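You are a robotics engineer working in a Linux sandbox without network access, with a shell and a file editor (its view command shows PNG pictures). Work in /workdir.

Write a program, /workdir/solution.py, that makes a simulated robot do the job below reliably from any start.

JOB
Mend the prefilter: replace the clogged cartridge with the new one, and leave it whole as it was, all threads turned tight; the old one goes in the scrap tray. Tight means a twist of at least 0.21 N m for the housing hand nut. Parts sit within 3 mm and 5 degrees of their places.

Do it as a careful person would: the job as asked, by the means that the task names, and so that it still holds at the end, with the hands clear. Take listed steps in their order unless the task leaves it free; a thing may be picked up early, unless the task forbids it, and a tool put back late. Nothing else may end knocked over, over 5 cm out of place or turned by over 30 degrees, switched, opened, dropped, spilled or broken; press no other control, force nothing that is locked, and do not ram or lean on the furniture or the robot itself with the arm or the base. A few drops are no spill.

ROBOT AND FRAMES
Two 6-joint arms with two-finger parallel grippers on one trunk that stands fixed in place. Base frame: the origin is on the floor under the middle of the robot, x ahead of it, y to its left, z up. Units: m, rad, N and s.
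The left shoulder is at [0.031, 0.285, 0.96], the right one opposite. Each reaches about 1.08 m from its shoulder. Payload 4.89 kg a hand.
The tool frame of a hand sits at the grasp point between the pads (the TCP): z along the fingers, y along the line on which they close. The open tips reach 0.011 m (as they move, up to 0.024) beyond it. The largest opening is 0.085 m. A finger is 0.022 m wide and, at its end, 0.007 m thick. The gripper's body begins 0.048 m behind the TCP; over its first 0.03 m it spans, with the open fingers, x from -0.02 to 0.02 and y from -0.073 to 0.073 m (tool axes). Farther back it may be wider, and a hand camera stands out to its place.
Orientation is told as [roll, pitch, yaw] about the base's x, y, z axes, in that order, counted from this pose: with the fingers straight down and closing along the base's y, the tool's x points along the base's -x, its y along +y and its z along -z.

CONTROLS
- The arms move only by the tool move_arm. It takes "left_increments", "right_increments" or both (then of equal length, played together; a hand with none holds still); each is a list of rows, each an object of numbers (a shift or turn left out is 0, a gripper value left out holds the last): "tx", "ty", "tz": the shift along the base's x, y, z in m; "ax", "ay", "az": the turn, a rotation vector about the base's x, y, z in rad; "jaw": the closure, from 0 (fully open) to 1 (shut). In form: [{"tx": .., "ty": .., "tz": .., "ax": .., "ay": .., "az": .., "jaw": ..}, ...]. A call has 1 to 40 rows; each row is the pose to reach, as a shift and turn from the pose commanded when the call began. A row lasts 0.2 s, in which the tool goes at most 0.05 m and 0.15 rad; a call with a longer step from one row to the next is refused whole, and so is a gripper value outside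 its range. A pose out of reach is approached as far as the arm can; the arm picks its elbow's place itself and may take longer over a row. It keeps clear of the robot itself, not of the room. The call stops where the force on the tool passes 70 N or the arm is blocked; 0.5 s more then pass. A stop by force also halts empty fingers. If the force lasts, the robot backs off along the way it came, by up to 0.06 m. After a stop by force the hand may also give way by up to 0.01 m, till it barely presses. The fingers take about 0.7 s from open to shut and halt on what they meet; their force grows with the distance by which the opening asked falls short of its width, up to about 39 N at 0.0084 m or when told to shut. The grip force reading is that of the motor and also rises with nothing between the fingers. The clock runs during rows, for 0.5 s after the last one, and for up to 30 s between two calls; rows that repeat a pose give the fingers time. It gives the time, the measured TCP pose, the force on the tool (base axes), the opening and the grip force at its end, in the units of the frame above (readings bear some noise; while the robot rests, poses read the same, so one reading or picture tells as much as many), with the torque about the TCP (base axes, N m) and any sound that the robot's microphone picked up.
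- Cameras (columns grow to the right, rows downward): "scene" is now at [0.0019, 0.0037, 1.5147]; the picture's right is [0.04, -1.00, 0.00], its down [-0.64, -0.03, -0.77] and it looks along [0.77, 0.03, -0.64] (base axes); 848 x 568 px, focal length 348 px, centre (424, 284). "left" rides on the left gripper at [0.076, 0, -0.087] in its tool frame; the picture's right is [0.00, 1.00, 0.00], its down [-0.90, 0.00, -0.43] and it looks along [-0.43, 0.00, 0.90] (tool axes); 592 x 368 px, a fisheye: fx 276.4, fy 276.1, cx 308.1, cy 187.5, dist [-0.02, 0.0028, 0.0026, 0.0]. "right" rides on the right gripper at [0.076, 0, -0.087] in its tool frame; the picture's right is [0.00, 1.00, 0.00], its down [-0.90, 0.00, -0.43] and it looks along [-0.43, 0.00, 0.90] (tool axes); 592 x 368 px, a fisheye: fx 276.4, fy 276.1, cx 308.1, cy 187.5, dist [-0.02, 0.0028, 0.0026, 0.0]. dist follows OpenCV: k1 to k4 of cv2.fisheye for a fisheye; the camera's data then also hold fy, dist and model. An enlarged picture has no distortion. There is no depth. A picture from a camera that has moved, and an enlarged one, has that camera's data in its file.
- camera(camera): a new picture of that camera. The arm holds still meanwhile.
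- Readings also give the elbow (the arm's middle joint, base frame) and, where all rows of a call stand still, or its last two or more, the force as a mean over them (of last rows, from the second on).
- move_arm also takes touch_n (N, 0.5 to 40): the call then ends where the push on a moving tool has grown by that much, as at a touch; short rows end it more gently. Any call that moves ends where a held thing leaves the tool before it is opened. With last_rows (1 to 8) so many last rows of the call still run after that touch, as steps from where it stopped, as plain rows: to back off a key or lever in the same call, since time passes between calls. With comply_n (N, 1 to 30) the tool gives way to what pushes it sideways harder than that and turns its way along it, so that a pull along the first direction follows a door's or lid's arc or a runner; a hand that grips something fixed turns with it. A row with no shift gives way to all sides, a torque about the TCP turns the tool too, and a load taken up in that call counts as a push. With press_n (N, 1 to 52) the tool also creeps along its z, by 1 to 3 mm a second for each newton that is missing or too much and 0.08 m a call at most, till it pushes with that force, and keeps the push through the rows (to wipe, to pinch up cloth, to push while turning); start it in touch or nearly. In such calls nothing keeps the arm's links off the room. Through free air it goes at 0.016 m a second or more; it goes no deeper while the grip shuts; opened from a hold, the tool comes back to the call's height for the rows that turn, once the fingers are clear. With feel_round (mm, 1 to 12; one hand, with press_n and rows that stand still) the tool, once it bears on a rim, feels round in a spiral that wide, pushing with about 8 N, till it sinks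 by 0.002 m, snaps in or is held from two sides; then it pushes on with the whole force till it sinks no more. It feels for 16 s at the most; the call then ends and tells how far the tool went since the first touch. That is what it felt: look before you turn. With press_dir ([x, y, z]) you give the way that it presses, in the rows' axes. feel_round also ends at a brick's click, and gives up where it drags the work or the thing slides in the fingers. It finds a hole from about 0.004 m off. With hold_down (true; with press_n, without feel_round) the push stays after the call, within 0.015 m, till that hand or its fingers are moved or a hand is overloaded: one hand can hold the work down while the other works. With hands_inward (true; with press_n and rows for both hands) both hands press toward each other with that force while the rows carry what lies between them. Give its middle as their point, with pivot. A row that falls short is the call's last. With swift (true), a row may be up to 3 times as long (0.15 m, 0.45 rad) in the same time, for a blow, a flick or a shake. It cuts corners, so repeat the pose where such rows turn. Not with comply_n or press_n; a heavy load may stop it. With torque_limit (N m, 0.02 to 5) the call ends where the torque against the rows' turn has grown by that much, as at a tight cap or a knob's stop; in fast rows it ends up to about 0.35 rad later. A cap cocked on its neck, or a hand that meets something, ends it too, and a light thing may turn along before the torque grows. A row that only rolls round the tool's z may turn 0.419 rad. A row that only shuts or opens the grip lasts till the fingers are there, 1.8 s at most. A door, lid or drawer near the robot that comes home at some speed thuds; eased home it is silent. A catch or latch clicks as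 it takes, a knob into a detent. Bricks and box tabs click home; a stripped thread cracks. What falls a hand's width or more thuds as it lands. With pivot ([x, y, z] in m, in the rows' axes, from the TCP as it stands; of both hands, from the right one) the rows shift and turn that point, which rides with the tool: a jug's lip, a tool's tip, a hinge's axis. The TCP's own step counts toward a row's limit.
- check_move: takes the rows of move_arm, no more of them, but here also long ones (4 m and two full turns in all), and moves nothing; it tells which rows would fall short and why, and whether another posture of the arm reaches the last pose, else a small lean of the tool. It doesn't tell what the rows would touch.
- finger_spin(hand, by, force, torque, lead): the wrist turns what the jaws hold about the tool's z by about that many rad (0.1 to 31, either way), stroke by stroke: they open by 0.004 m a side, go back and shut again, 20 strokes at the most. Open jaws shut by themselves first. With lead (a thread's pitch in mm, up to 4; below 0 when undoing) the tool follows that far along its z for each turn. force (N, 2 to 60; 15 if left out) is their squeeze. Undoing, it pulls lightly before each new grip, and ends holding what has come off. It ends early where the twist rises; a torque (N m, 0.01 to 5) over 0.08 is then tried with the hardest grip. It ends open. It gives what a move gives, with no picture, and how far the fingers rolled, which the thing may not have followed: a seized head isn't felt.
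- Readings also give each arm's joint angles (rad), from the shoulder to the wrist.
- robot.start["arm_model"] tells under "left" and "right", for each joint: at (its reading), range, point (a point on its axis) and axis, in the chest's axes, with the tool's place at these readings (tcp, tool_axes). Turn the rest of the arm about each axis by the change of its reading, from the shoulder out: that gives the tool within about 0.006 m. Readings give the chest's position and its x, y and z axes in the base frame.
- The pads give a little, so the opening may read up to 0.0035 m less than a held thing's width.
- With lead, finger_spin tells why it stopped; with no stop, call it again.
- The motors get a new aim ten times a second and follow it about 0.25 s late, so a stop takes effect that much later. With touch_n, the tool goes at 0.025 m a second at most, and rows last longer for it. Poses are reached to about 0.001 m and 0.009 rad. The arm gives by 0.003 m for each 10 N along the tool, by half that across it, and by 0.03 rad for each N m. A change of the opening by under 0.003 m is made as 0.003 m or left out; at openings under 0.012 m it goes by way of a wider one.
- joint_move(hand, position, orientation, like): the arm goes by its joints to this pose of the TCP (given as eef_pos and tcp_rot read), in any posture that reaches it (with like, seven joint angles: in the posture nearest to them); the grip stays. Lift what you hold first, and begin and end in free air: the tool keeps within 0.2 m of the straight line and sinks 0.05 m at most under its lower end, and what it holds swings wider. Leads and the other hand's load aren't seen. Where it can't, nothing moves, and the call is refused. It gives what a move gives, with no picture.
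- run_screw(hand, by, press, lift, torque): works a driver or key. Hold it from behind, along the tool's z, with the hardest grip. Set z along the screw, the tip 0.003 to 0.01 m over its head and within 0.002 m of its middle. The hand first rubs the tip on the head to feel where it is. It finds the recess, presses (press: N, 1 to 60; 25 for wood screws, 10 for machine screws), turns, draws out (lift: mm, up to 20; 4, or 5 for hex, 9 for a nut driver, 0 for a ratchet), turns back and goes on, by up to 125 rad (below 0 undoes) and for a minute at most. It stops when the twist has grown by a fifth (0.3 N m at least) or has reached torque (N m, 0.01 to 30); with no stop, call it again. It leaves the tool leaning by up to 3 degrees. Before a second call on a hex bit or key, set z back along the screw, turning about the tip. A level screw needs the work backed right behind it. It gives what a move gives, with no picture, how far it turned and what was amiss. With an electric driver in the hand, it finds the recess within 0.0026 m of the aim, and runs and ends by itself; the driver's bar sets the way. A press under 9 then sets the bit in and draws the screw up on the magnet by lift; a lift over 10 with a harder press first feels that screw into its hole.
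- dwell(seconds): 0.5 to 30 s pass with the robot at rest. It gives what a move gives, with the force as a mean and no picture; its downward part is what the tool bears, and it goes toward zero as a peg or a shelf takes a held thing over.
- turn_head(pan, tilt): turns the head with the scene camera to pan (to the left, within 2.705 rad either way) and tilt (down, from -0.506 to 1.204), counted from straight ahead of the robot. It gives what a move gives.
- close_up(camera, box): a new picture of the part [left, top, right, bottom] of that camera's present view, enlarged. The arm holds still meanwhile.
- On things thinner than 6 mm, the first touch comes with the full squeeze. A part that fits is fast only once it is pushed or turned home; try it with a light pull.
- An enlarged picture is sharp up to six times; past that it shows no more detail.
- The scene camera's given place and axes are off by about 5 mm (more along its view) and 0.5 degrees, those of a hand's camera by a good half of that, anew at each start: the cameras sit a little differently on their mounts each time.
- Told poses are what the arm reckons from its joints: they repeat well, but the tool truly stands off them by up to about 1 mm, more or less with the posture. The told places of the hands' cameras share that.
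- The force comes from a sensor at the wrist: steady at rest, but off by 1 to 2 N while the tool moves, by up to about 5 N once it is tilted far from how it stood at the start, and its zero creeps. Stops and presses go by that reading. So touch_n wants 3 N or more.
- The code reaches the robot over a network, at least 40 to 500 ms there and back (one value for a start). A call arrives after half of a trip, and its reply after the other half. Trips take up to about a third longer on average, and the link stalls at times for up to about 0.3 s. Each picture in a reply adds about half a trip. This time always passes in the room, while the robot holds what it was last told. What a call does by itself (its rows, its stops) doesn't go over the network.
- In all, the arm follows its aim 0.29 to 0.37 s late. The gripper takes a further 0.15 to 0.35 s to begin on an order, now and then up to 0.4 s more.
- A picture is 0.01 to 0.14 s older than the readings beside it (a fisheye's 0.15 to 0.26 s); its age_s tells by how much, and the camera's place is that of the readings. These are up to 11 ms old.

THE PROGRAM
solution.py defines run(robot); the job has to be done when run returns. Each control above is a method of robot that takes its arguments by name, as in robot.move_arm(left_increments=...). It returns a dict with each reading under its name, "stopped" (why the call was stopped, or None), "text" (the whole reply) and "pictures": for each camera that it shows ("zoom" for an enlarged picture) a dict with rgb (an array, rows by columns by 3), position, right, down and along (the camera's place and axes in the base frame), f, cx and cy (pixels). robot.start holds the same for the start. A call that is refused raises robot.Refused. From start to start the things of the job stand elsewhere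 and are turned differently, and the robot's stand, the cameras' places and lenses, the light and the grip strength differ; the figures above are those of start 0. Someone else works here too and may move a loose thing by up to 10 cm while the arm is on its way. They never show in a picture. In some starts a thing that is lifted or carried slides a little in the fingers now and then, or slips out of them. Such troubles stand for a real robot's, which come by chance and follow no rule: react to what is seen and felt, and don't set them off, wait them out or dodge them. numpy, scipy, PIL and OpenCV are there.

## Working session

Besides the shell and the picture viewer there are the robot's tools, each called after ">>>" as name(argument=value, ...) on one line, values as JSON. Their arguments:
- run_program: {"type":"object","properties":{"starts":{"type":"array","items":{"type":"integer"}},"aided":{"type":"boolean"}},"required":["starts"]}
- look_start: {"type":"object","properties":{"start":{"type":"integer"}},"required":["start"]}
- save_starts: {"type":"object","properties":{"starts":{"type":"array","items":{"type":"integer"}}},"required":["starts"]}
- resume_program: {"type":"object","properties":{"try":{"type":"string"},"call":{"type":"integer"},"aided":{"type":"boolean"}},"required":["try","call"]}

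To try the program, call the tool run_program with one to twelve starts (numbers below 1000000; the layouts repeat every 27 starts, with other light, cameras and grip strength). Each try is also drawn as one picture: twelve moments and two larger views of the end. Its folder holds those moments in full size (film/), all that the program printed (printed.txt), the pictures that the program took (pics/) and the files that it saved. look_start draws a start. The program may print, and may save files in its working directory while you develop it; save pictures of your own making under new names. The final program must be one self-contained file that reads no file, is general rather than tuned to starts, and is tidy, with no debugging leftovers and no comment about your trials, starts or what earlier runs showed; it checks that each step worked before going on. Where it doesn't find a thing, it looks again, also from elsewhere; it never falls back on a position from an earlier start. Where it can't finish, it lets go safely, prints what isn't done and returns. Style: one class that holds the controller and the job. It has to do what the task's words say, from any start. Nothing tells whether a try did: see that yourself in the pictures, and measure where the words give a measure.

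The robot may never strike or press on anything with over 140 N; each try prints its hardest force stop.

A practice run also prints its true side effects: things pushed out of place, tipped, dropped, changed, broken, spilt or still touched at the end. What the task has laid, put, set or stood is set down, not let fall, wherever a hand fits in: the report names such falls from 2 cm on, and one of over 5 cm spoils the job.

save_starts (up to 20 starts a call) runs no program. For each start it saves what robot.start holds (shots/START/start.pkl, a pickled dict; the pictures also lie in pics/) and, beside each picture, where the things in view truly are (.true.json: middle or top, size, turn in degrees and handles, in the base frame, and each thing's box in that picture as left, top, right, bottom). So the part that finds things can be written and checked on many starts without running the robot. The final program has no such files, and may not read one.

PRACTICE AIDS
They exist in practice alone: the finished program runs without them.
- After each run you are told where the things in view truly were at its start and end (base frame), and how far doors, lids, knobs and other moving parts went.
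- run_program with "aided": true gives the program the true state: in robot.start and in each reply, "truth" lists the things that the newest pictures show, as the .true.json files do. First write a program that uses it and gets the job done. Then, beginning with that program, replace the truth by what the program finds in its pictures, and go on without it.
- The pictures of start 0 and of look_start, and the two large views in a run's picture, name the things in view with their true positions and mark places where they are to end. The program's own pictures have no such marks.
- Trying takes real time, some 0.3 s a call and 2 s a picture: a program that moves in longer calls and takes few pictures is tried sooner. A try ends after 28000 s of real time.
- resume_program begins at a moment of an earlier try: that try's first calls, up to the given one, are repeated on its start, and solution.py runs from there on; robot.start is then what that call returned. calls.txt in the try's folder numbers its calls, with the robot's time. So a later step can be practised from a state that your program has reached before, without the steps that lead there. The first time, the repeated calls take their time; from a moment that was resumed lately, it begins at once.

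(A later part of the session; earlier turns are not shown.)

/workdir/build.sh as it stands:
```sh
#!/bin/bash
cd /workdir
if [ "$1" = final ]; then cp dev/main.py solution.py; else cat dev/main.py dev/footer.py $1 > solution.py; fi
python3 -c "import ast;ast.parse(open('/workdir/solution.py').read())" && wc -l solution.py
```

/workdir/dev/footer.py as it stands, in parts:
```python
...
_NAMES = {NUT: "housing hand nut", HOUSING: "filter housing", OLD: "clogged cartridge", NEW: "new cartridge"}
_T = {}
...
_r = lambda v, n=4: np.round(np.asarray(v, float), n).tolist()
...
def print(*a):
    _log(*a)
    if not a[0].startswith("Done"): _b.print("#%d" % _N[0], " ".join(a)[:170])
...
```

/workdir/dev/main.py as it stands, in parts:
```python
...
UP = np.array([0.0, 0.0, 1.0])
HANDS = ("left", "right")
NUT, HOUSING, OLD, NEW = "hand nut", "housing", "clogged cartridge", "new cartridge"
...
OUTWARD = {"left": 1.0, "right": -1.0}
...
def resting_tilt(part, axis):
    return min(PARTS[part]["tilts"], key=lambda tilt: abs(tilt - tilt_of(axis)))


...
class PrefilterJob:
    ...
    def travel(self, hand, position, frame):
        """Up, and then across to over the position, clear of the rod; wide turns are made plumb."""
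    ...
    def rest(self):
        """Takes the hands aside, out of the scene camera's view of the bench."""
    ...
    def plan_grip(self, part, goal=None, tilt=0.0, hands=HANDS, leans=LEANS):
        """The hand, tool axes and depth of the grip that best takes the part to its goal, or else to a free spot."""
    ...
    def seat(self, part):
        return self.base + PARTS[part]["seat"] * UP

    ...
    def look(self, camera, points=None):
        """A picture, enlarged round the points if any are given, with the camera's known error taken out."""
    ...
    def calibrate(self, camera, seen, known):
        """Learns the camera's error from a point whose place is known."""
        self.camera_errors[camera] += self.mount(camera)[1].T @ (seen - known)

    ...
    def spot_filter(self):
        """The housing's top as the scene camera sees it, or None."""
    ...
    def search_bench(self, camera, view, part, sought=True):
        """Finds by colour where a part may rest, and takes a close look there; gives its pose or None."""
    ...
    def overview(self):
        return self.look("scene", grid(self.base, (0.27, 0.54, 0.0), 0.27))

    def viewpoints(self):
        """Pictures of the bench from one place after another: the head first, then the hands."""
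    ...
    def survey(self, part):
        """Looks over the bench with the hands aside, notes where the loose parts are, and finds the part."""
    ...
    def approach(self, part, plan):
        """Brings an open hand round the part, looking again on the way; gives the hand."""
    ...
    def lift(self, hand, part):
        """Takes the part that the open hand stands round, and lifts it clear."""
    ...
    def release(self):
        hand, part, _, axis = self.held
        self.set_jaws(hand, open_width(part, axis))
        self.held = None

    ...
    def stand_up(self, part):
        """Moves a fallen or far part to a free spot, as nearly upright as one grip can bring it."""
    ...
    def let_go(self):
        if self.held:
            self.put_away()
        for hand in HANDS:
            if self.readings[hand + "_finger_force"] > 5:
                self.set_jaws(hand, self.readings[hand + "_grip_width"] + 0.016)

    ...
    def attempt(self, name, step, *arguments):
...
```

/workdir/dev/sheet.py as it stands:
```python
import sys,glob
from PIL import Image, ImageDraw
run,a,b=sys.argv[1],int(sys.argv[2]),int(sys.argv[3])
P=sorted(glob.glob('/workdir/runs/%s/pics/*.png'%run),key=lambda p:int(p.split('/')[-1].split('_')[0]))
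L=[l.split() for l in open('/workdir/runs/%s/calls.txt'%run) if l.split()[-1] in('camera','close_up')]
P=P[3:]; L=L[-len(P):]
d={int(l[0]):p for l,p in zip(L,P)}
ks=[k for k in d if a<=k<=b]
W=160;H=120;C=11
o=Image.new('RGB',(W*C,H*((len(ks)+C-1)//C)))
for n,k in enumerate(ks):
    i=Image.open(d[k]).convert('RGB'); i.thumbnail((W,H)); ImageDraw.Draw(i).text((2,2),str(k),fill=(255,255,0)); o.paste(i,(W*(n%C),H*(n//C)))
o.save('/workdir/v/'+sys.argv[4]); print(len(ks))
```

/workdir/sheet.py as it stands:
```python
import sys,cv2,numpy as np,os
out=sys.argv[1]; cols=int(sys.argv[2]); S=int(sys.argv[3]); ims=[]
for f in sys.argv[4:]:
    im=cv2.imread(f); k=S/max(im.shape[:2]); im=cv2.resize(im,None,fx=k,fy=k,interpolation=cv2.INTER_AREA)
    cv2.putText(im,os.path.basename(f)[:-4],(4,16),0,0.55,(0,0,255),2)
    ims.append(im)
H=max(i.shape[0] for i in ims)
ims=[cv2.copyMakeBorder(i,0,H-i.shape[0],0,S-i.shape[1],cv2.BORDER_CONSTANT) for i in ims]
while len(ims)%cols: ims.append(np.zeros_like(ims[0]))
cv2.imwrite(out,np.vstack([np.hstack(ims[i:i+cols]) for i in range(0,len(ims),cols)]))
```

>>> resume_program(try="042_start178", call=76)

```text
start 178: the program ran to its end; ended at 1920 s after 827 calls; force stops 0; side effects: cf nut on the floor; picture: runs/043_start178/film.png
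truly, at the start (base frame, m): new cartridge middle [0.747, -0.24, 0.772], turned 170.0 degrees; filter housing middle [0.8, -0.06, 0.813], turned -90.0 degrees; housing hand nut middle [0.8, -0.06, 0.861], turned -90.0 degrees; scrap tray inside top [0.803, 0.159, 0.744], turned 2.0 degrees
truly, at the end (base frame, m): new cartridge middle [0.8, -0.06, 0.806], turned -178.0 degrees; filter housing middle [0.8, -0.06, 0.813], turned -85.0 degrees; housing hand nut middle [0.143, -0.319, 0.01], turned -99.0 degrees; clogged cartridge middle [0.807, 0.162, 0.776], turned -78.0 degrees; scrap tray inside top [0.803, 0.159, 0.744], turned 2.0 degrees
#88 Could not yet undo the hand nut and put it aside: the hand nut is not to be seen
#142 Could not yet undo the hand nut and put it aside: the hand nut is not to be seen
#198 Could not yet undo the hand nut and put it aside: the hand nut is not to be seen
#253 Could not yet undo the hand nut and put it aside: the hand nut is not to be seen
#309 Could not yet undo the hand nut and put it aside: the hand nut is not to be seen
#363 Could not yet undo the hand nut and put it aside: the hand nut is not to be seen
#556 Could not yet screw the hand nut tight: the hand nut is not to be seen
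#608 Could not yet screw the hand nut tight: the hand nut is not to be seen
#660 Could not yet screw the hand nut tight: the hand nut is not to be seen
#716 Could not yet screw the hand nut tight: the hand nut is not to be seen
#770 Could not yet screw the hand nut tight: the hand nut is not to be seen
#823 Could not yet screw the hand nut tight: the hand nut is not to be seen
#823 Not done: undo the hand nut and put it aside; screw the hand nut tight
```

```bash
cd /workdir && cmp dev/main.py dev/main_v12.py && ls runs | tail -4 && sed -n 74,80p runs/042_start180/calls.txt
cat > dev/resume_extra.py <<'E'


def run(robot):
    start = dict(robot.start); start["pictures"] = {}
    start.update({k: v for k, v in robot.dwell(seconds=0.5).items() if k != "pictures"})
    for name in ("scene", *HANDS):
        start["pictures"][name] = robot.camera(camera=name)["pictures"][name]
    class R:
        def __getattr__(s, k): return start if k == "start" else getattr(robot, k)
    job = PrefilterJob(R())
    rough = job.spot_filter()
    job.base = np.array([0.85, -0.06, 0.74]); job.upset = {NUT}
    job.calibrate("scene", rough, job.seat(HOUSING))
    job.places = {p: (job.seat(p), UP) for p in (OLD, HOUSING)}
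    for camera, view in job.viewpoints():
        for part in (NUT, NEW):
            pose = job.search_bench(camera, view, part)
            _b.print(camera, part, pose and (_r(pose[0], 3), _r(pose[1], 2)))
E
./build.sh dev/resume_extra.py
```

```text
042_start180
042_start181
042_start182
043_start178
74 179.6 s move_arm
75 184.0 s move_arm
76 185.4 s move_arm
77 187.4 s move_arm
78 191.3 s move_arm
79 191.5 s close_up
80 192.0 s close_up
1300 solution.py
```

>>> resume_program(try="042_start180", call=78)

```text
start 180: the program ran to its end; ended at 312 s after 69 calls; force stops 0; side effects: none; picture: runs/044_start180/film.png
truly, at the start (base frame, m): new cartridge middle [0.767, -0.284, 0.772], turned 14.0 degrees; filter housing middle [0.85, -0.06, 0.813], turned -90.0 degrees; housing hand nut middle [0.85, -0.06, 0.861], turned -90.0 degrees; scrap tray inside top [0.848, 0.098, 0.744], turned -7.0 degrees
truly, at the end (base frame, m): new cartridge middle [0.767, -0.284, 0.772], turned 14.0 degrees; filter housing middle [0.85, -0.06, 0.813], turned -90.0 degrees; housing hand nut middle [1.0, -0.193, 0.75], turned 99.0 degrees; scrap tray inside top [0.848, 0.098, 0.744], turned -7.0 degrees
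scene hand nut ([1.0, -0.194, 0.74], [0.0, 0.0, -1.0])
scene new cartridge ([0.765, -0.282, 0.804], [0.0, 0.0, 1.0])
left hand nut ([1.003, -0.196, 0.74], [0.0, 0.0, -1.0])
left new cartridge ([0.769, -0.289, 0.804], [0.0, 0.0, 1.0])
left hand nut None
left new cartridge ([0.769, -0.288, 0.804], [0.0, 0.0, 1.0])
right hand nut ([0.998, -0.193, 0.74], [0.0, 0.0, -1.0])
right new cartridge ([0.765, -0.283, 0.804], [0.0, 0.0, 1.0])
right hand nut None
right new cartridge ([0.764, -0.283, 0.804], [0.0, 0.0, 1.0])
```

```bash
cd /workdir && ./build.sh final && cmp solution.py dev/main_v12.py && grep -cE "development|_log|truth|open\(" solution.py; tail -5 solution.py
```

```text
1219 solution.py
0
        return False


def run(robot):
    PrefilterJob(robot).run()
```

>>> run_program(starts=[183,184,185,186,187,188,190,191,192,193,194,195])

```text
start 183: the program ran to its end; ended at 597 s after 241 calls; force stops 0; side effects: none; picture: runs/045_start183/film.png
truly, at the start (base frame, m): new cartridge middle [0.887, -0.226, 0.772], turned -26.0 degrees; filter housing middle [0.85, 0.04, 0.813], turned -90.0 degrees; housing hand nut middle [0.85, 0.04, 0.861], turned -90.0 degrees; scrap tray inside top [0.795, 0.281, 0.744], turned 7.0 degrees; scrap tray middle [0.795, 0.281, 0.755], turned -83.0 degrees
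truly, at the end (base frame, m): new cartridge middle [0.85, 0.04, 0.806], turned -9.0 degrees; filter housing middle [0.85, 0.04, 0.813], turned -91.0 degrees; housing hand nut middle [0.85, 0.04, 0.861], turned 97.0 degrees; clogged cartridge middle [0.797, 0.282, 0.776], turned -72.0 degrees; scrap tray inside top [0.795, 0.281, 0.744], turned 7.0 degrees
Done: find the filter
Done: check the second hand's camera
Done: undo the hand nut and put it aside
Done: put the housing aside
Done: put the clogged cartridge in the scrap tray
Done: fit the new cartridge
Done: put the housing back
Done: screw the hand nut tight
Done: take the hands clear

start 184: the program ran to its end; ended at 1092 s after 495 calls; force stops 0; side effects: cf nut on the floor; picture: runs/045_start184/film.png
truly, at the start (base frame, m): new cartridge middle [0.883, -0.163, 0.772], turned 112.0 degrees; filter housing middle [0.75, -0.06, 0.813], turned -90.0 degrees; housing hand nut middle [0.75, -0.06, 0.861], turned -90.0 degrees; scrap tray inside top [0.757, 0.188, 0.744], turned 18.0 degrees; scrap tray middle [0.757, 0.188, 0.755], turned -72.0 degrees
truly, at the end (base frame, m): 
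Done: find the filter
Done: check the second hand's camera
Done: undo the hand nut and put it aside
Done: put the housing aside
Done: put the clogged cartridge in the scrap tray
Done: fit the new cartridge
Done: put the housing back
Could not yet screw the hand nut tight: the hand nut has slipped out of the fingers
Could not yet screw the hand nut tight: the hand nut is not to be seen
Could not yet screw the hand nut tight: the hand nut is not to be seen
Could not yet screw the hand nut tight: the hand nut is not to be seen
Could not yet screw the hand nut tight: the hand nut is not to be seen
Could not yet screw the hand nut tight: the hand nut is not to be seen
Done: take the hands clear
Not done: screw the hand nut tight

start 185: the program ran to its end; ended at 632 s after 251 calls; force stops 0; side effects: none; picture: runs/045_start185/film.png
truly, at the start (base frame, m): new cartridge middle [0.792, -0.212, 0.772], turned -87.0 degrees; filter housing middle [0.85, -0.06, 0.813], turned -90.0 degrees; housing hand nut middle [0.85, -0.06, 0.861], turned -90.0 degrees; scrap tray inside top [0.8, 0.13, 0.744], turned -12.0 degrees; scrap tray middle [0.8, 0.13, 0.755], turned -102.0 degrees
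truly, at the end (base frame, m): new cartridge middle [0.85, -0.06, 0.806], turned -79.0 degrees; filter housing middle [0.85, -0.06, 0.813], turned -87.0 degrees; housing hand nut middle [0.85, -0.06, 0.861], turned 116.0 degrees; clogged cartridge middle [0.804, 0.132, 0.776], turned -82.0 degrees; scrap tray inside top [0.8, 0.13, 0.744], turned -12.0 degrees
Done: find the filter
Done: check the second hand's camera
Done: undo the hand nut and put it aside
Done: put the housing aside
Done: put the clogged cartridge in the scrap tray
Could not yet fit the new cartridge: the right camera does not find the new cartridge where it should be
Done: fit the new cartridge
Done: put the housing back
Done: screw the hand nut tight
Done: take the hands clear

start 186: the program ran to its end; ended at 648 s after 238 calls; force stops 0; side effects: none; picture: runs/045_start186/film.png
truly, at the start (base frame, m): new cartridge middle [0.817, -0.151, 0.772], turned 129.0 degrees; filter housing middle [0.8, -0.01, 0.813], turned -90.0 degrees; housing hand nut middle [0.8, -0.01, 0.861], turned -90.0 degrees; scrap tray inside top [0.773, 0.22, 0.744], turned -27.0 degrees
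truly, at the end (base frame, m): new cartridge middle [0.8, -0.01, 0.806], turned 135.0 degrees; filter housing middle [0.8, -0.009, 0.813], turned -85.0 degrees; housing hand nut middle [0.8, -0.01, 0.861], turned 86.0 degrees; clogged cartridge middle [0.776, 0.221, 0.776], turned -77.0 degrees; scrap tray inside top [0.773, 0.22, 0.744], turned -27.0 degrees
Done: find the filter
Done: check the second hand's camera
Done: undo the hand nut and put it aside
Done: put the housing aside
Done: put the clogged cartridge in the scrap tray
Done: fit the new cartridge
Done: put the housing back
Done: screw the hand nut tight
Done: take the hands clear

start 187: the program ran to its end; ended at 868 s after 341 calls; force stops 0; side effects: none; picture: runs/045_start187/film.png
truly, at the start (base frame, m): new cartridge middle [0.75, -0.132, 0.772], turned 149.0 degrees; filter housing middle [0.85, 0.04, 0.813], turned -90.0 degrees; housing hand nut middle [0.85, 0.04, 0.861], turned -90.0 degrees; scrap tray inside top [0.826, 0.295, 0.744], turned -8.0 degrees; scrap tray middle [0.826, 0.295, 0.755], turned -98.0 degrees
truly, at the end (base frame, m): new cartridge middle [0.85, 0.04, 0.806], turned 162.0 degrees; filter housing middle [0.85, 0.04, 0.813], turned -91.0 degrees; housing hand nut middle [0.85, 0.04, 0.861], turned 71.0 degrees; clogged cartridge middle [0.831, 0.297, 0.776], turned -72.0 degrees; scrap tray inside top [0.826, 0.295, 0.744], turned -8.0 degrees
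Done: find the filter
Done: check the second hand's camera
Could not yet undo the hand nut and put it aside: the hand nut has slipped out of the fingers
Done: undo the hand nut and put it aside
Done: put the housing aside
Done: put the clogged cartridge in the scrap tray
Done: fit the new cartridge
Done: put the housing back
Could not yet screw the hand nut tight: the hand nut has slipped out of the fingers
Done: screw the hand nut tight
Done: take the hands clear

start 188: the program ran to its end; ended at 649 s after 240 calls; force stops 0; side effects: none; picture: runs/045_start188/film.png
truly, at the start (base frame, m): new cartridge middle [0.853, -0.264, 0.772], turned 118.0 degrees; filter housing middle [0.8, -0.01, 0.813], turned -90.0 degrees; housing hand nut middle [0.8, -0.01, 0.861], turned -90.0 degrees; scrap tray inside top [0.798, 0.176, 0.744], turned 7.0 degrees; scrap tray middle [0.798, 0.176, 0.755], turned -83.0 degrees
truly, at the end (base frame, m): new cartridge middle [0.8, -0.01, 0.806], turned 135.0 degrees; filter housing middle [0.801, -0.01, 0.813], turned -89.0 degrees; housing hand nut middle [0.8, -0.01, 0.861], turned 104.0 degrees; clogged cartridge middle [0.803, 0.177, 0.776], turned -72.0 degrees; scrap tray inside top [0.798, 0.176, 0.744], turned 7.0 degrees
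Done: find the filter
Done: check the second hand's camera
Done: undo the hand nut and put it aside
Done: put the housing aside
Done: put the clogged cartridge in the scrap tray
Done: fit the new cartridge
Done: put the housing back
Done: screw the hand nut tight
Done: take the hands clear

start 190: the program ran to its end; ended at 566 s after 241 calls; force stops 0; side effects: none; picture: runs/045_start190/film.png
truly, at the start (base frame, m): new cartridge middle [0.739, 0.08, 0.772], turned -155.0 degrees; filter housing middle [0.8, -0.01, 0.813], turned -90.0 degrees; housing hand nut middle [0.8, -0.01, 0.861], turned -90.0 degrees; scrap tray inside top [0.806, 0.257, 0.744], turned 12.0 degrees
truly, at the end (base frame, m): new cartridge middle [0.8, -0.01, 0.806], turned -166.0 degrees; filter housing middle [0.8, -0.01, 0.813], turned -89.0 degrees; housing hand nut middle [0.8, -0.01, 0.861], turned 113.0 degrees; clogged cartridge middle [0.809, 0.26, 0.776], turned -66.0 degrees; scrap tray inside top [0.806, 0.257, 0.744], turned 12.0 degrees
Done: find the filter
Done: check the second hand's camera
Done: undo the hand nut and put it aside
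Done: put the housing aside
Done: put the clogged cartridge in the scrap tray
Done: fit the new cartridge
Done: put the housing back
Done: screw the hand nut tight
Done: take the hands clear

start 191: the program ran to its end; ended at 983 s after 409 calls; force stops 0; side effects: none; picture: runs/045_start191/film.png
truly, at the start (base frame, m): new cartridge middle [0.928, -0.109, 0.772], turned -105.0 degrees; filter housing middle [0.85, 0.09, 0.813], turned -90.0 degrees; housing hand nut middle [0.85, 0.09, 0.861], turned -90.0 degrees; scrap tray inside top [0.933, 0.272, 0.744], turned -4.0 degrees
truly, at the end (base frame, m): new cartridge middle [0.85, 0.09, 0.806], turned 150.0 degrees; filter housing middle [0.851, 0.09, 0.813], turned -89.0 degrees; housing hand nut middle [0.85, 0.09, 0.861], turned 56.0 degrees; clogged cartridge middle [0.933, 0.273, 0.776], turned -78.0 degrees; scrap tray inside top [0.933, 0.272, 0.744], turned -4.0 degrees
Done: find the filter
Done: check the second hand's camera
Done: undo the hand nut and put it aside
Done: put the housing aside
Done: put the clogged cartridge in the scrap tray
Could not yet fit the new cartridge: the new cartridge has slipped out of the fingers
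Could not yet fit the new cartridge: the new cartridge has slipped out of the fingers
Could not yet fit the new cartridge: the new cartridge has slipped out of the fingers
Could not yet fit the new cartridge: the new cartridge has slipped out of the fingers
Done: fit the new cartridge
Done: put the housing back
Done: screw the hand nut tight
Done: take the hands clear

start 192: the program ran to its end; ended at 559 s after 236 calls; force stops 0; side effects: none; picture: runs/045_start192/film.png
truly, at the start (base frame, m): new cartridge middle [0.747, -0.111, 0.772], turned -158.0 degrees; filter housing middle [0.85, -0.06, 0.813], turned -90.0 degrees; housing hand nut middle [0.85, -0.06, 0.861], turned -90.0 degrees; scrap tray inside top [0.853, 0.174, 0.744], turned 21.0 degrees
truly, at the end (base frame, m): new cartridge middle [0.85, -0.06, 0.806], turned -152.0 degrees; filter housing middle [0.85, -0.06, 0.813], turned -91.0 degrees; housing hand nut middle [0.85, -0.06, 0.861], turned 114.0 degrees; clogged cartridge middle [0.857, 0.173, 0.776], turned -72.0 degrees; scrap tray inside top [0.853, 0.174, 0.744], turned 21.0 degrees
Done: find the filter
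Done: check the second hand's camera
Done: undo the hand nut and put it aside
Done: put the housing aside
Done: put the clogged cartridge in the scrap tray
Done: fit the new cartridge
Done: put the housing back
Done: screw the hand nut tight
Done: take the hands clear

start 193: the program ran to its end; ended at 640 s after 248 calls; force stops 0; side effects: none; picture: runs/045_start193/film.png
truly, at the start (base frame, m): new cartridge middle [0.853, -0.268, 0.772], turned 123.0 degrees; filter housing middle [0.75, -0.06, 0.813], turned -90.0 degrees; housing hand nut middle [0.75, -0.06, 0.861], turned -90.0 degrees; scrap tray inside top [0.733, 0.195, 0.744], turned 37.0 degrees; scrap tray middle [0.733, 0.195, 0.755], turned -53.0 degrees
truly, at the end (base frame, m): new cartridge middle [0.75, -0.06, 0.806], turned 141.0 degrees; filter housing middle [0.75, -0.06, 0.813], turned -85.0 degrees; housing hand nut middle [0.75, -0.06, 0.861], turned 82.0 degrees; clogged cartridge middle [0.739, 0.196, 0.776], turned -73.0 degrees; scrap tray inside top [0.733, 0.195, 0.744], turned 37.0 degrees
Done: find the filter
Done: check the second hand's camera
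Done: undo the hand nut and put it aside
Done: put the housing aside
Done: put the clogged cartridge in the scrap tray
Done: fit the new cartridge
Could not yet put the housing back: the right camera does not find the housing where it should be
Done: put the housing back
Done: screw the hand nut tight
Done: take the hands clear

start 194: the program ran to its end; ended at 587 s after 243 calls; force stops 0; side effects: none; picture: runs/045_start194/film.png
truly, at the start (base frame, m): new cartridge middle [0.759, 0.202, 0.772], turned 114.0 degrees; filter housing middle [0.85, 0.09, 0.813], turned -90.0 degrees; housing hand nut middle [0.85, 0.09, 0.861], turned -90.0 degrees; scrap tray inside top [0.812, 0.357, 0.744], turned -29.0 degrees; scrap tray middle [0.812, 0.357, 0.755], turned -119.0 degrees
truly, at the end (base frame, m): new cartridge middle [0.85, 0.09, 0.806], turned 108.0 degrees; filter housing middle [0.85, 0.089, 0.813], turned -89.0 degrees; housing hand nut middle [0.85, 0.09, 0.861], turned 107.0 degrees; clogged cartridge middle [0.817, 0.358, 0.776], turned -68.0 degrees; scrap tray inside top [0.812, 0.357, 0.744], turned -29.0 degrees
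Done: find the filter
Done: check the second hand's camera
Done: undo the hand nut and put it aside
Done: put the housing aside
Done: put the clogged cartridge in the scrap tray
Done: fit the new cartridge
Done: put the housing back
Done: screw the hand nut tight
Done: take the hands clear

start 195: the program ran to its end; ended at 616 s after 239 calls; force stops 0; side effects: none; picture: runs/045_start195/film.png
truly, at the start (base frame, m): new cartridge middle [0.635, -0.037, 0.772], turned 38.0 degrees; filter housing middle [0.75, -0.01, 0.813], turned -90.0 degrees; housing hand nut middle [0.75, -0.01, 0.861], turned -90.0 degrees; scrap tray inside top [0.748, 0.191, 0.744], turned -8.0 degrees; scrap tray middle [0.748, 0.191, 0.755], turned -98.0 degrees; leaflet middle [1.023, 0.142, 0.873], turned -84.0 degrees
truly, at the end (base frame, m): new cartridge middle [0.75, -0.01, 0.806], turned 38.0 degrees; filter housing middle [0.751, -0.01, 0.813], turned -90.0 degrees; housing hand nut middle [0.75, -0.01, 0.861], turned 110.0 degrees; clogged cartridge middle [0.752, 0.193, 0.776], turned -72.0 degrees; scrap tray inside top [0.748, 0.191, 0.744], turned -8.0 degrees
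Done: find the filter
Done: check the second hand's camera
Done: undo the hand nut and put it aside
Done: put the housing aside
Done: put the clogged cartridge in the scrap tray
Done: fit the new cartridge
Done: put the housing back
Done: screw the hand nut tight
Done: take the hands clear
```

View /workdir/runs/045_start184/film.png

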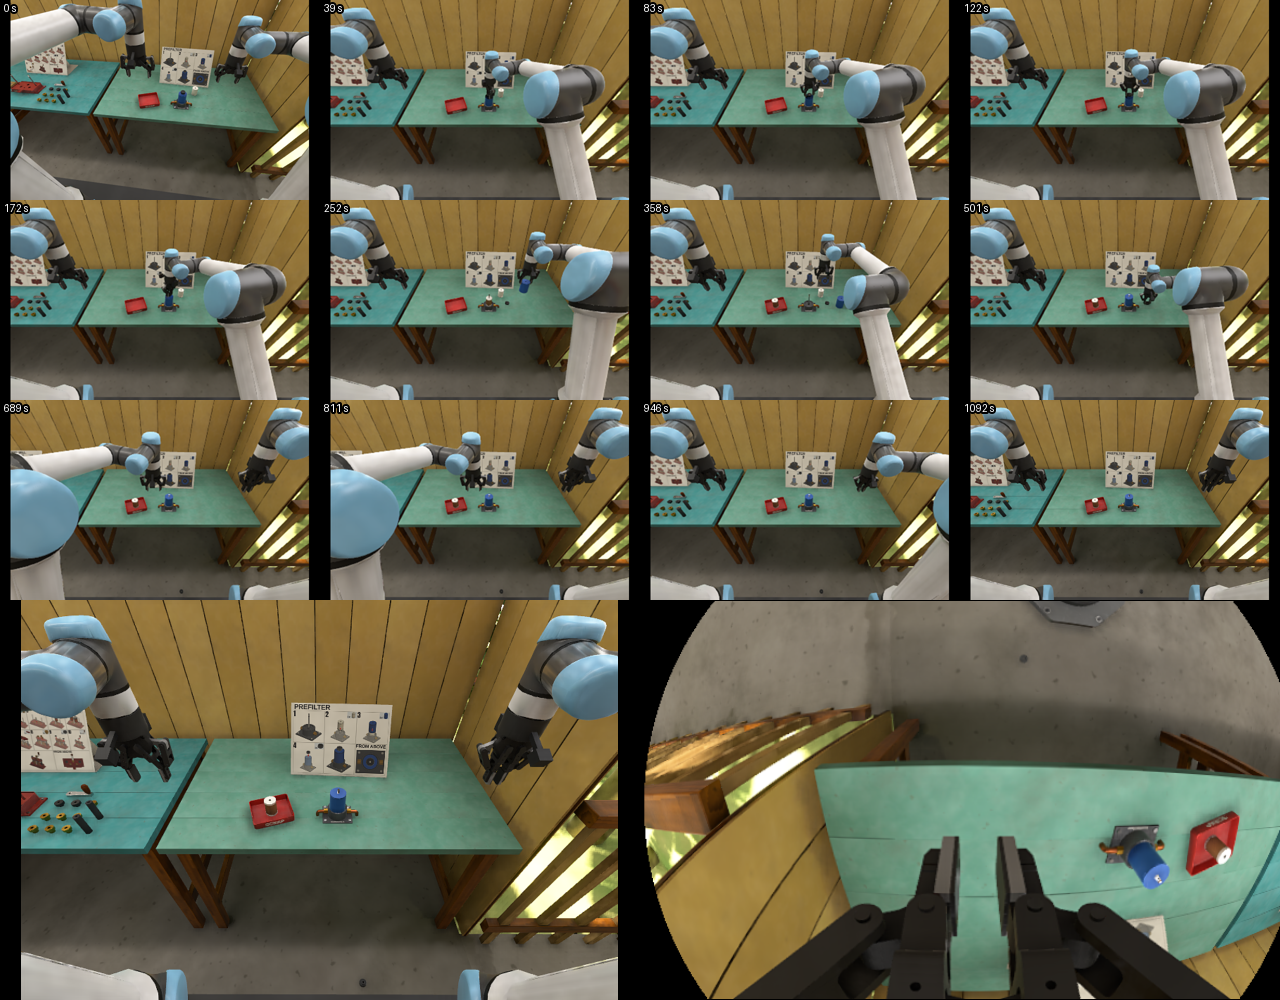

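```bash
cd /workdir && python3 dev/sheet.py 045_start191 128 345 a191.png && python3 dev/sheet.py 045_start184 186 225 a184.png; sed -n 190,215p runs/045_start184/calls.txt | awk '{printf "%s:%s:%s ", $1,$2,substr($4,1,2)}'; ls dev
```

```text
99
23
190:475.1:mo 191:475.5:cl 192:476.3:cl 193:477.5:cl 194:480.0:mo 195:483.8:mo 196:490.0:mo 197:490.4:cl 198:493.3:mo 199:495.8:mo 200:496.2:cl 201:498.4:mo 202:500.9:mo 203:502.7:mo 204:506.6:mo 205:508.3:mo 206:509.9:mo 207:513.7:mo 208:514.1:cl 209:514.8:cl 210:516.9:cl 211:518.0:cl 212:520.3:cl 213:522.9:cl 214:525.7:cl 215:528.4:cl data.py
drops.py
ed.py
ef.py
footer.py
main.py
main_v1.py
main_v10.py
main_v11.py
main_v12.py
main_v2.py
main_v3.py
main_v4.py
main_v5.py
main_v6.py
main_v7.py
main_v8.py
main_v9.py
mkresume.py
over.py
pic.py
pics.py
res.pkl
resume_extra.py
seg.sh
shape.py
sheet.py
stats.py
t_col.py
t_col2.py
t_flip.py
t_fp.py
t_fuzz.py
t_hold.py
t_hold2.py
t_map.py
t_mask.py
t_mc.py
t_neg.py
t_nut.py
t_off.py
t_rule.py
t_seq.py
t_spare.py
t_spot.py
t_wall.py
tools.py
x_reach.py
```

View /workdir/v/a191.png

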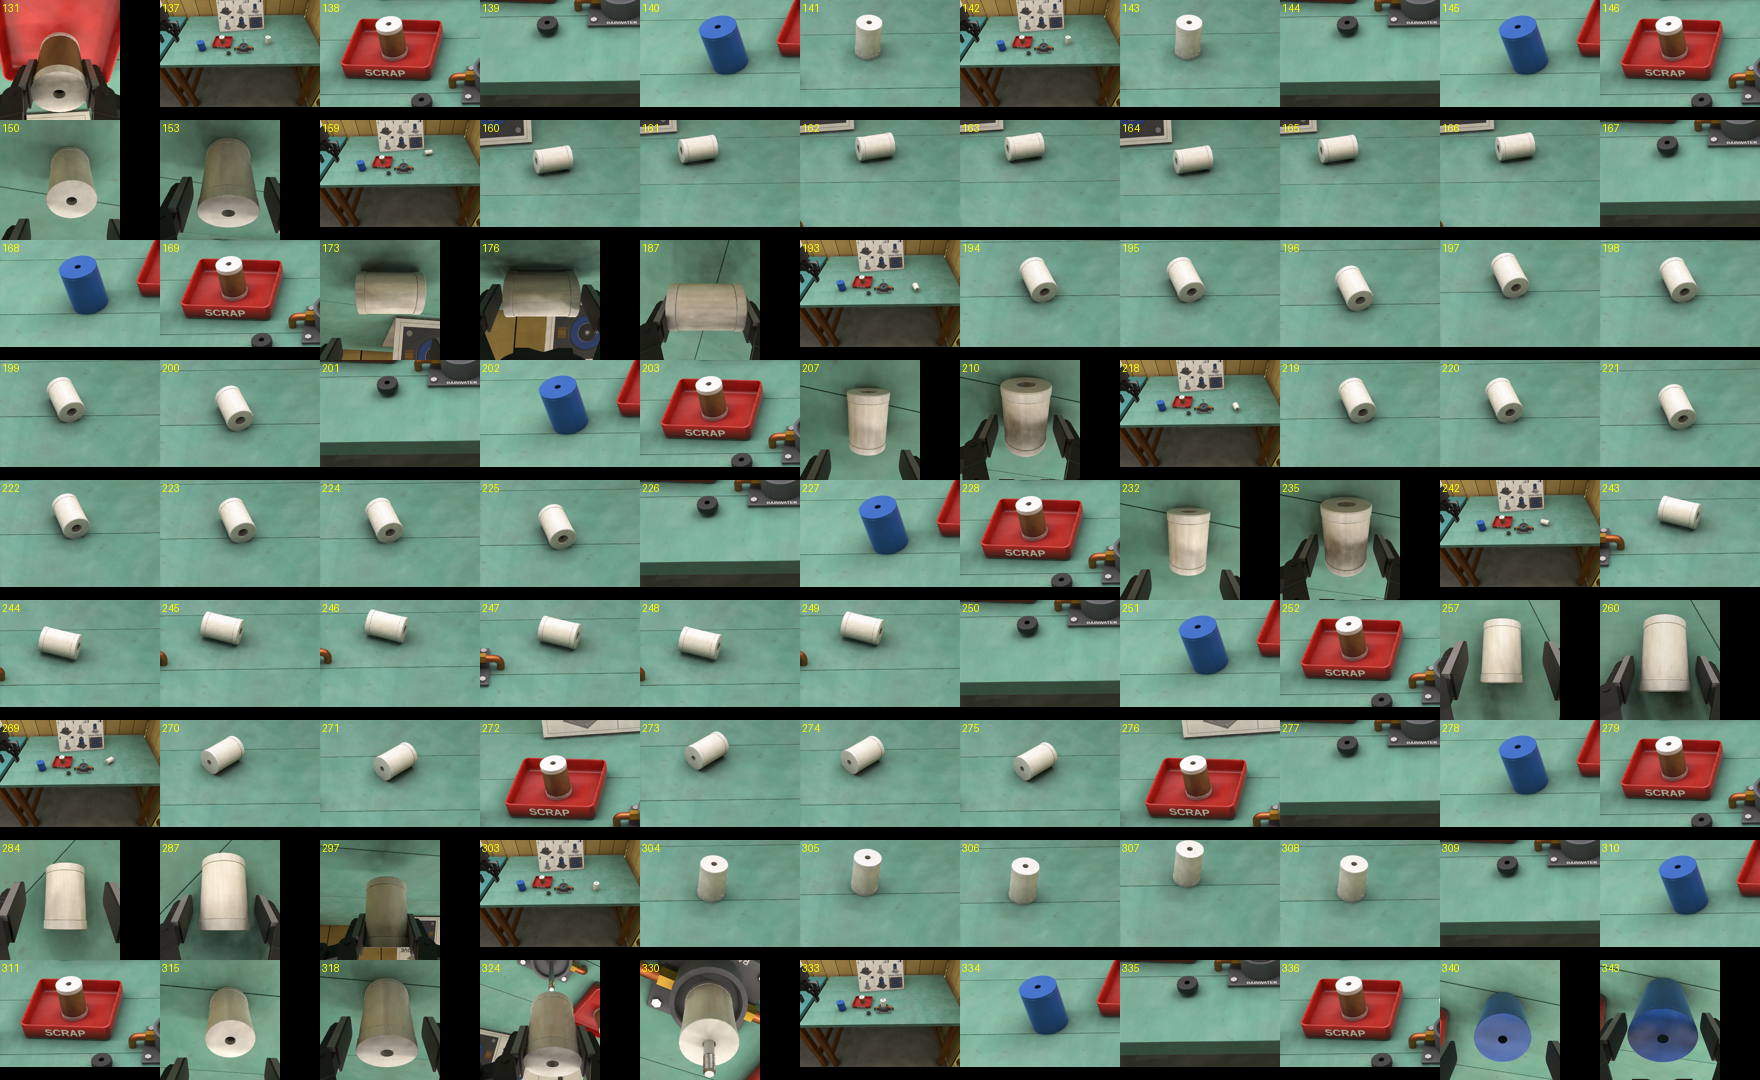

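View /workdir/v/a184.png

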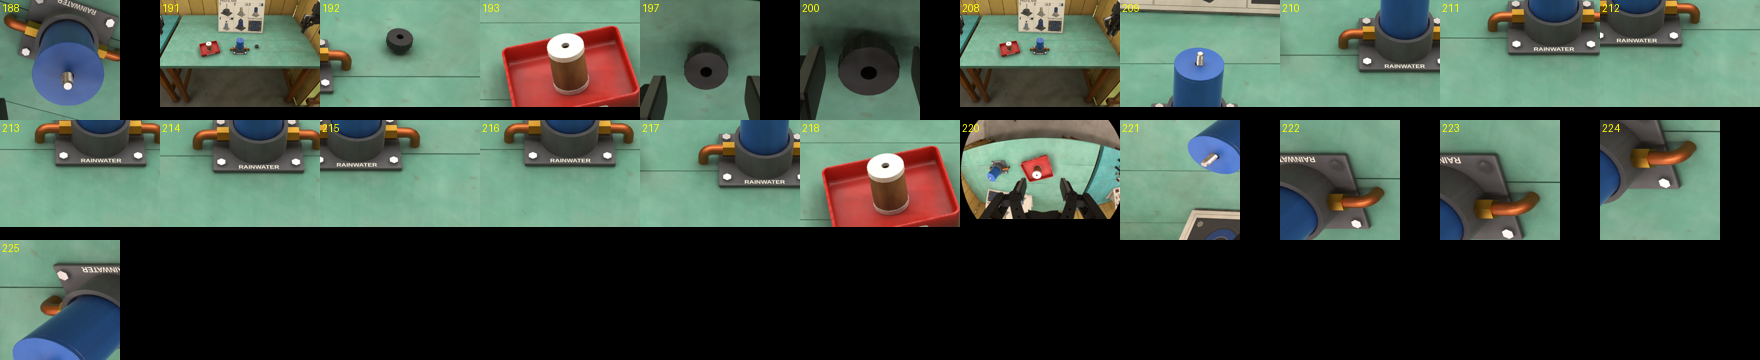

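```bash
cd /workdir && cat > dev/x_nutdrop.py <<'E'


def run(robot):
    job = PrefilterJob(robot)
    rng = np.random.default_rng(int(abs(robot.start["left_eef_pos"][0]) * 1e4 + abs(robot.start["right_eef_pos"][1]) * 1e7))
    job.attempt("find", job.find_filter); job.attempt("cal", job.calibrate_other_hand)
    def take():
        for _ in range(5):
            job.survey(NUT)
            plan = resting_tilt(NUT, job.places[NUT][1]) == 0 and job.plan_grip(NUT, job.seat(NUT), leans=[0.0])
            if plan: break
            job.stand_up(NUT)
        job.lift(job.approach(NUT, plan), NUT)
        hand = job.held[0]
        theta = rng.choice([0, 0, 35, 90, 90]) + rng.uniform(-12, 12)
        r = rng.uniform(0.006, 0.095 if theta < 55 else 0.065)
        at = job.base + r * np.array([np.sin(np.radians(theta)), OUTWARD[hand] * np.cos(np.radians(theta)), 0])
        job.travel(hand, at, job.pose(hand)[1])
        job.release(); job.upset.add(NUT); job.places[NUT] = (job.seat(NUT), UP)
        job.rest(); _T.pop(_NAMES[NUT], None); job.overview(); job.look(hand)
        t = _T.get(_NAMES[NUT])
        print("DROP th %.0f r %.0f side %d x0 %.2f ->" % (theta, r * 1e3, OUTWARD[hand], job.base[0]), str(t and (_r((np.array(t["centre"]) - job.base) * 1e3, 0), t.get("tilt"))))
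        return True
    for n in range(9):
        for k in range(3):
            try:
                job.let_go(); take(); break
            except (RuntimeError, robot.Refused) as e:
                print("trouble", str(e))
                if "not to be seen" in str(e) and k: return
        else:
            break
        if job.readings["time_s"] > 1500: break
    job.let_go(); job.rest()
E
./build.sh dev/x_nutdrop.py
```

```text
1316 solution.py
```

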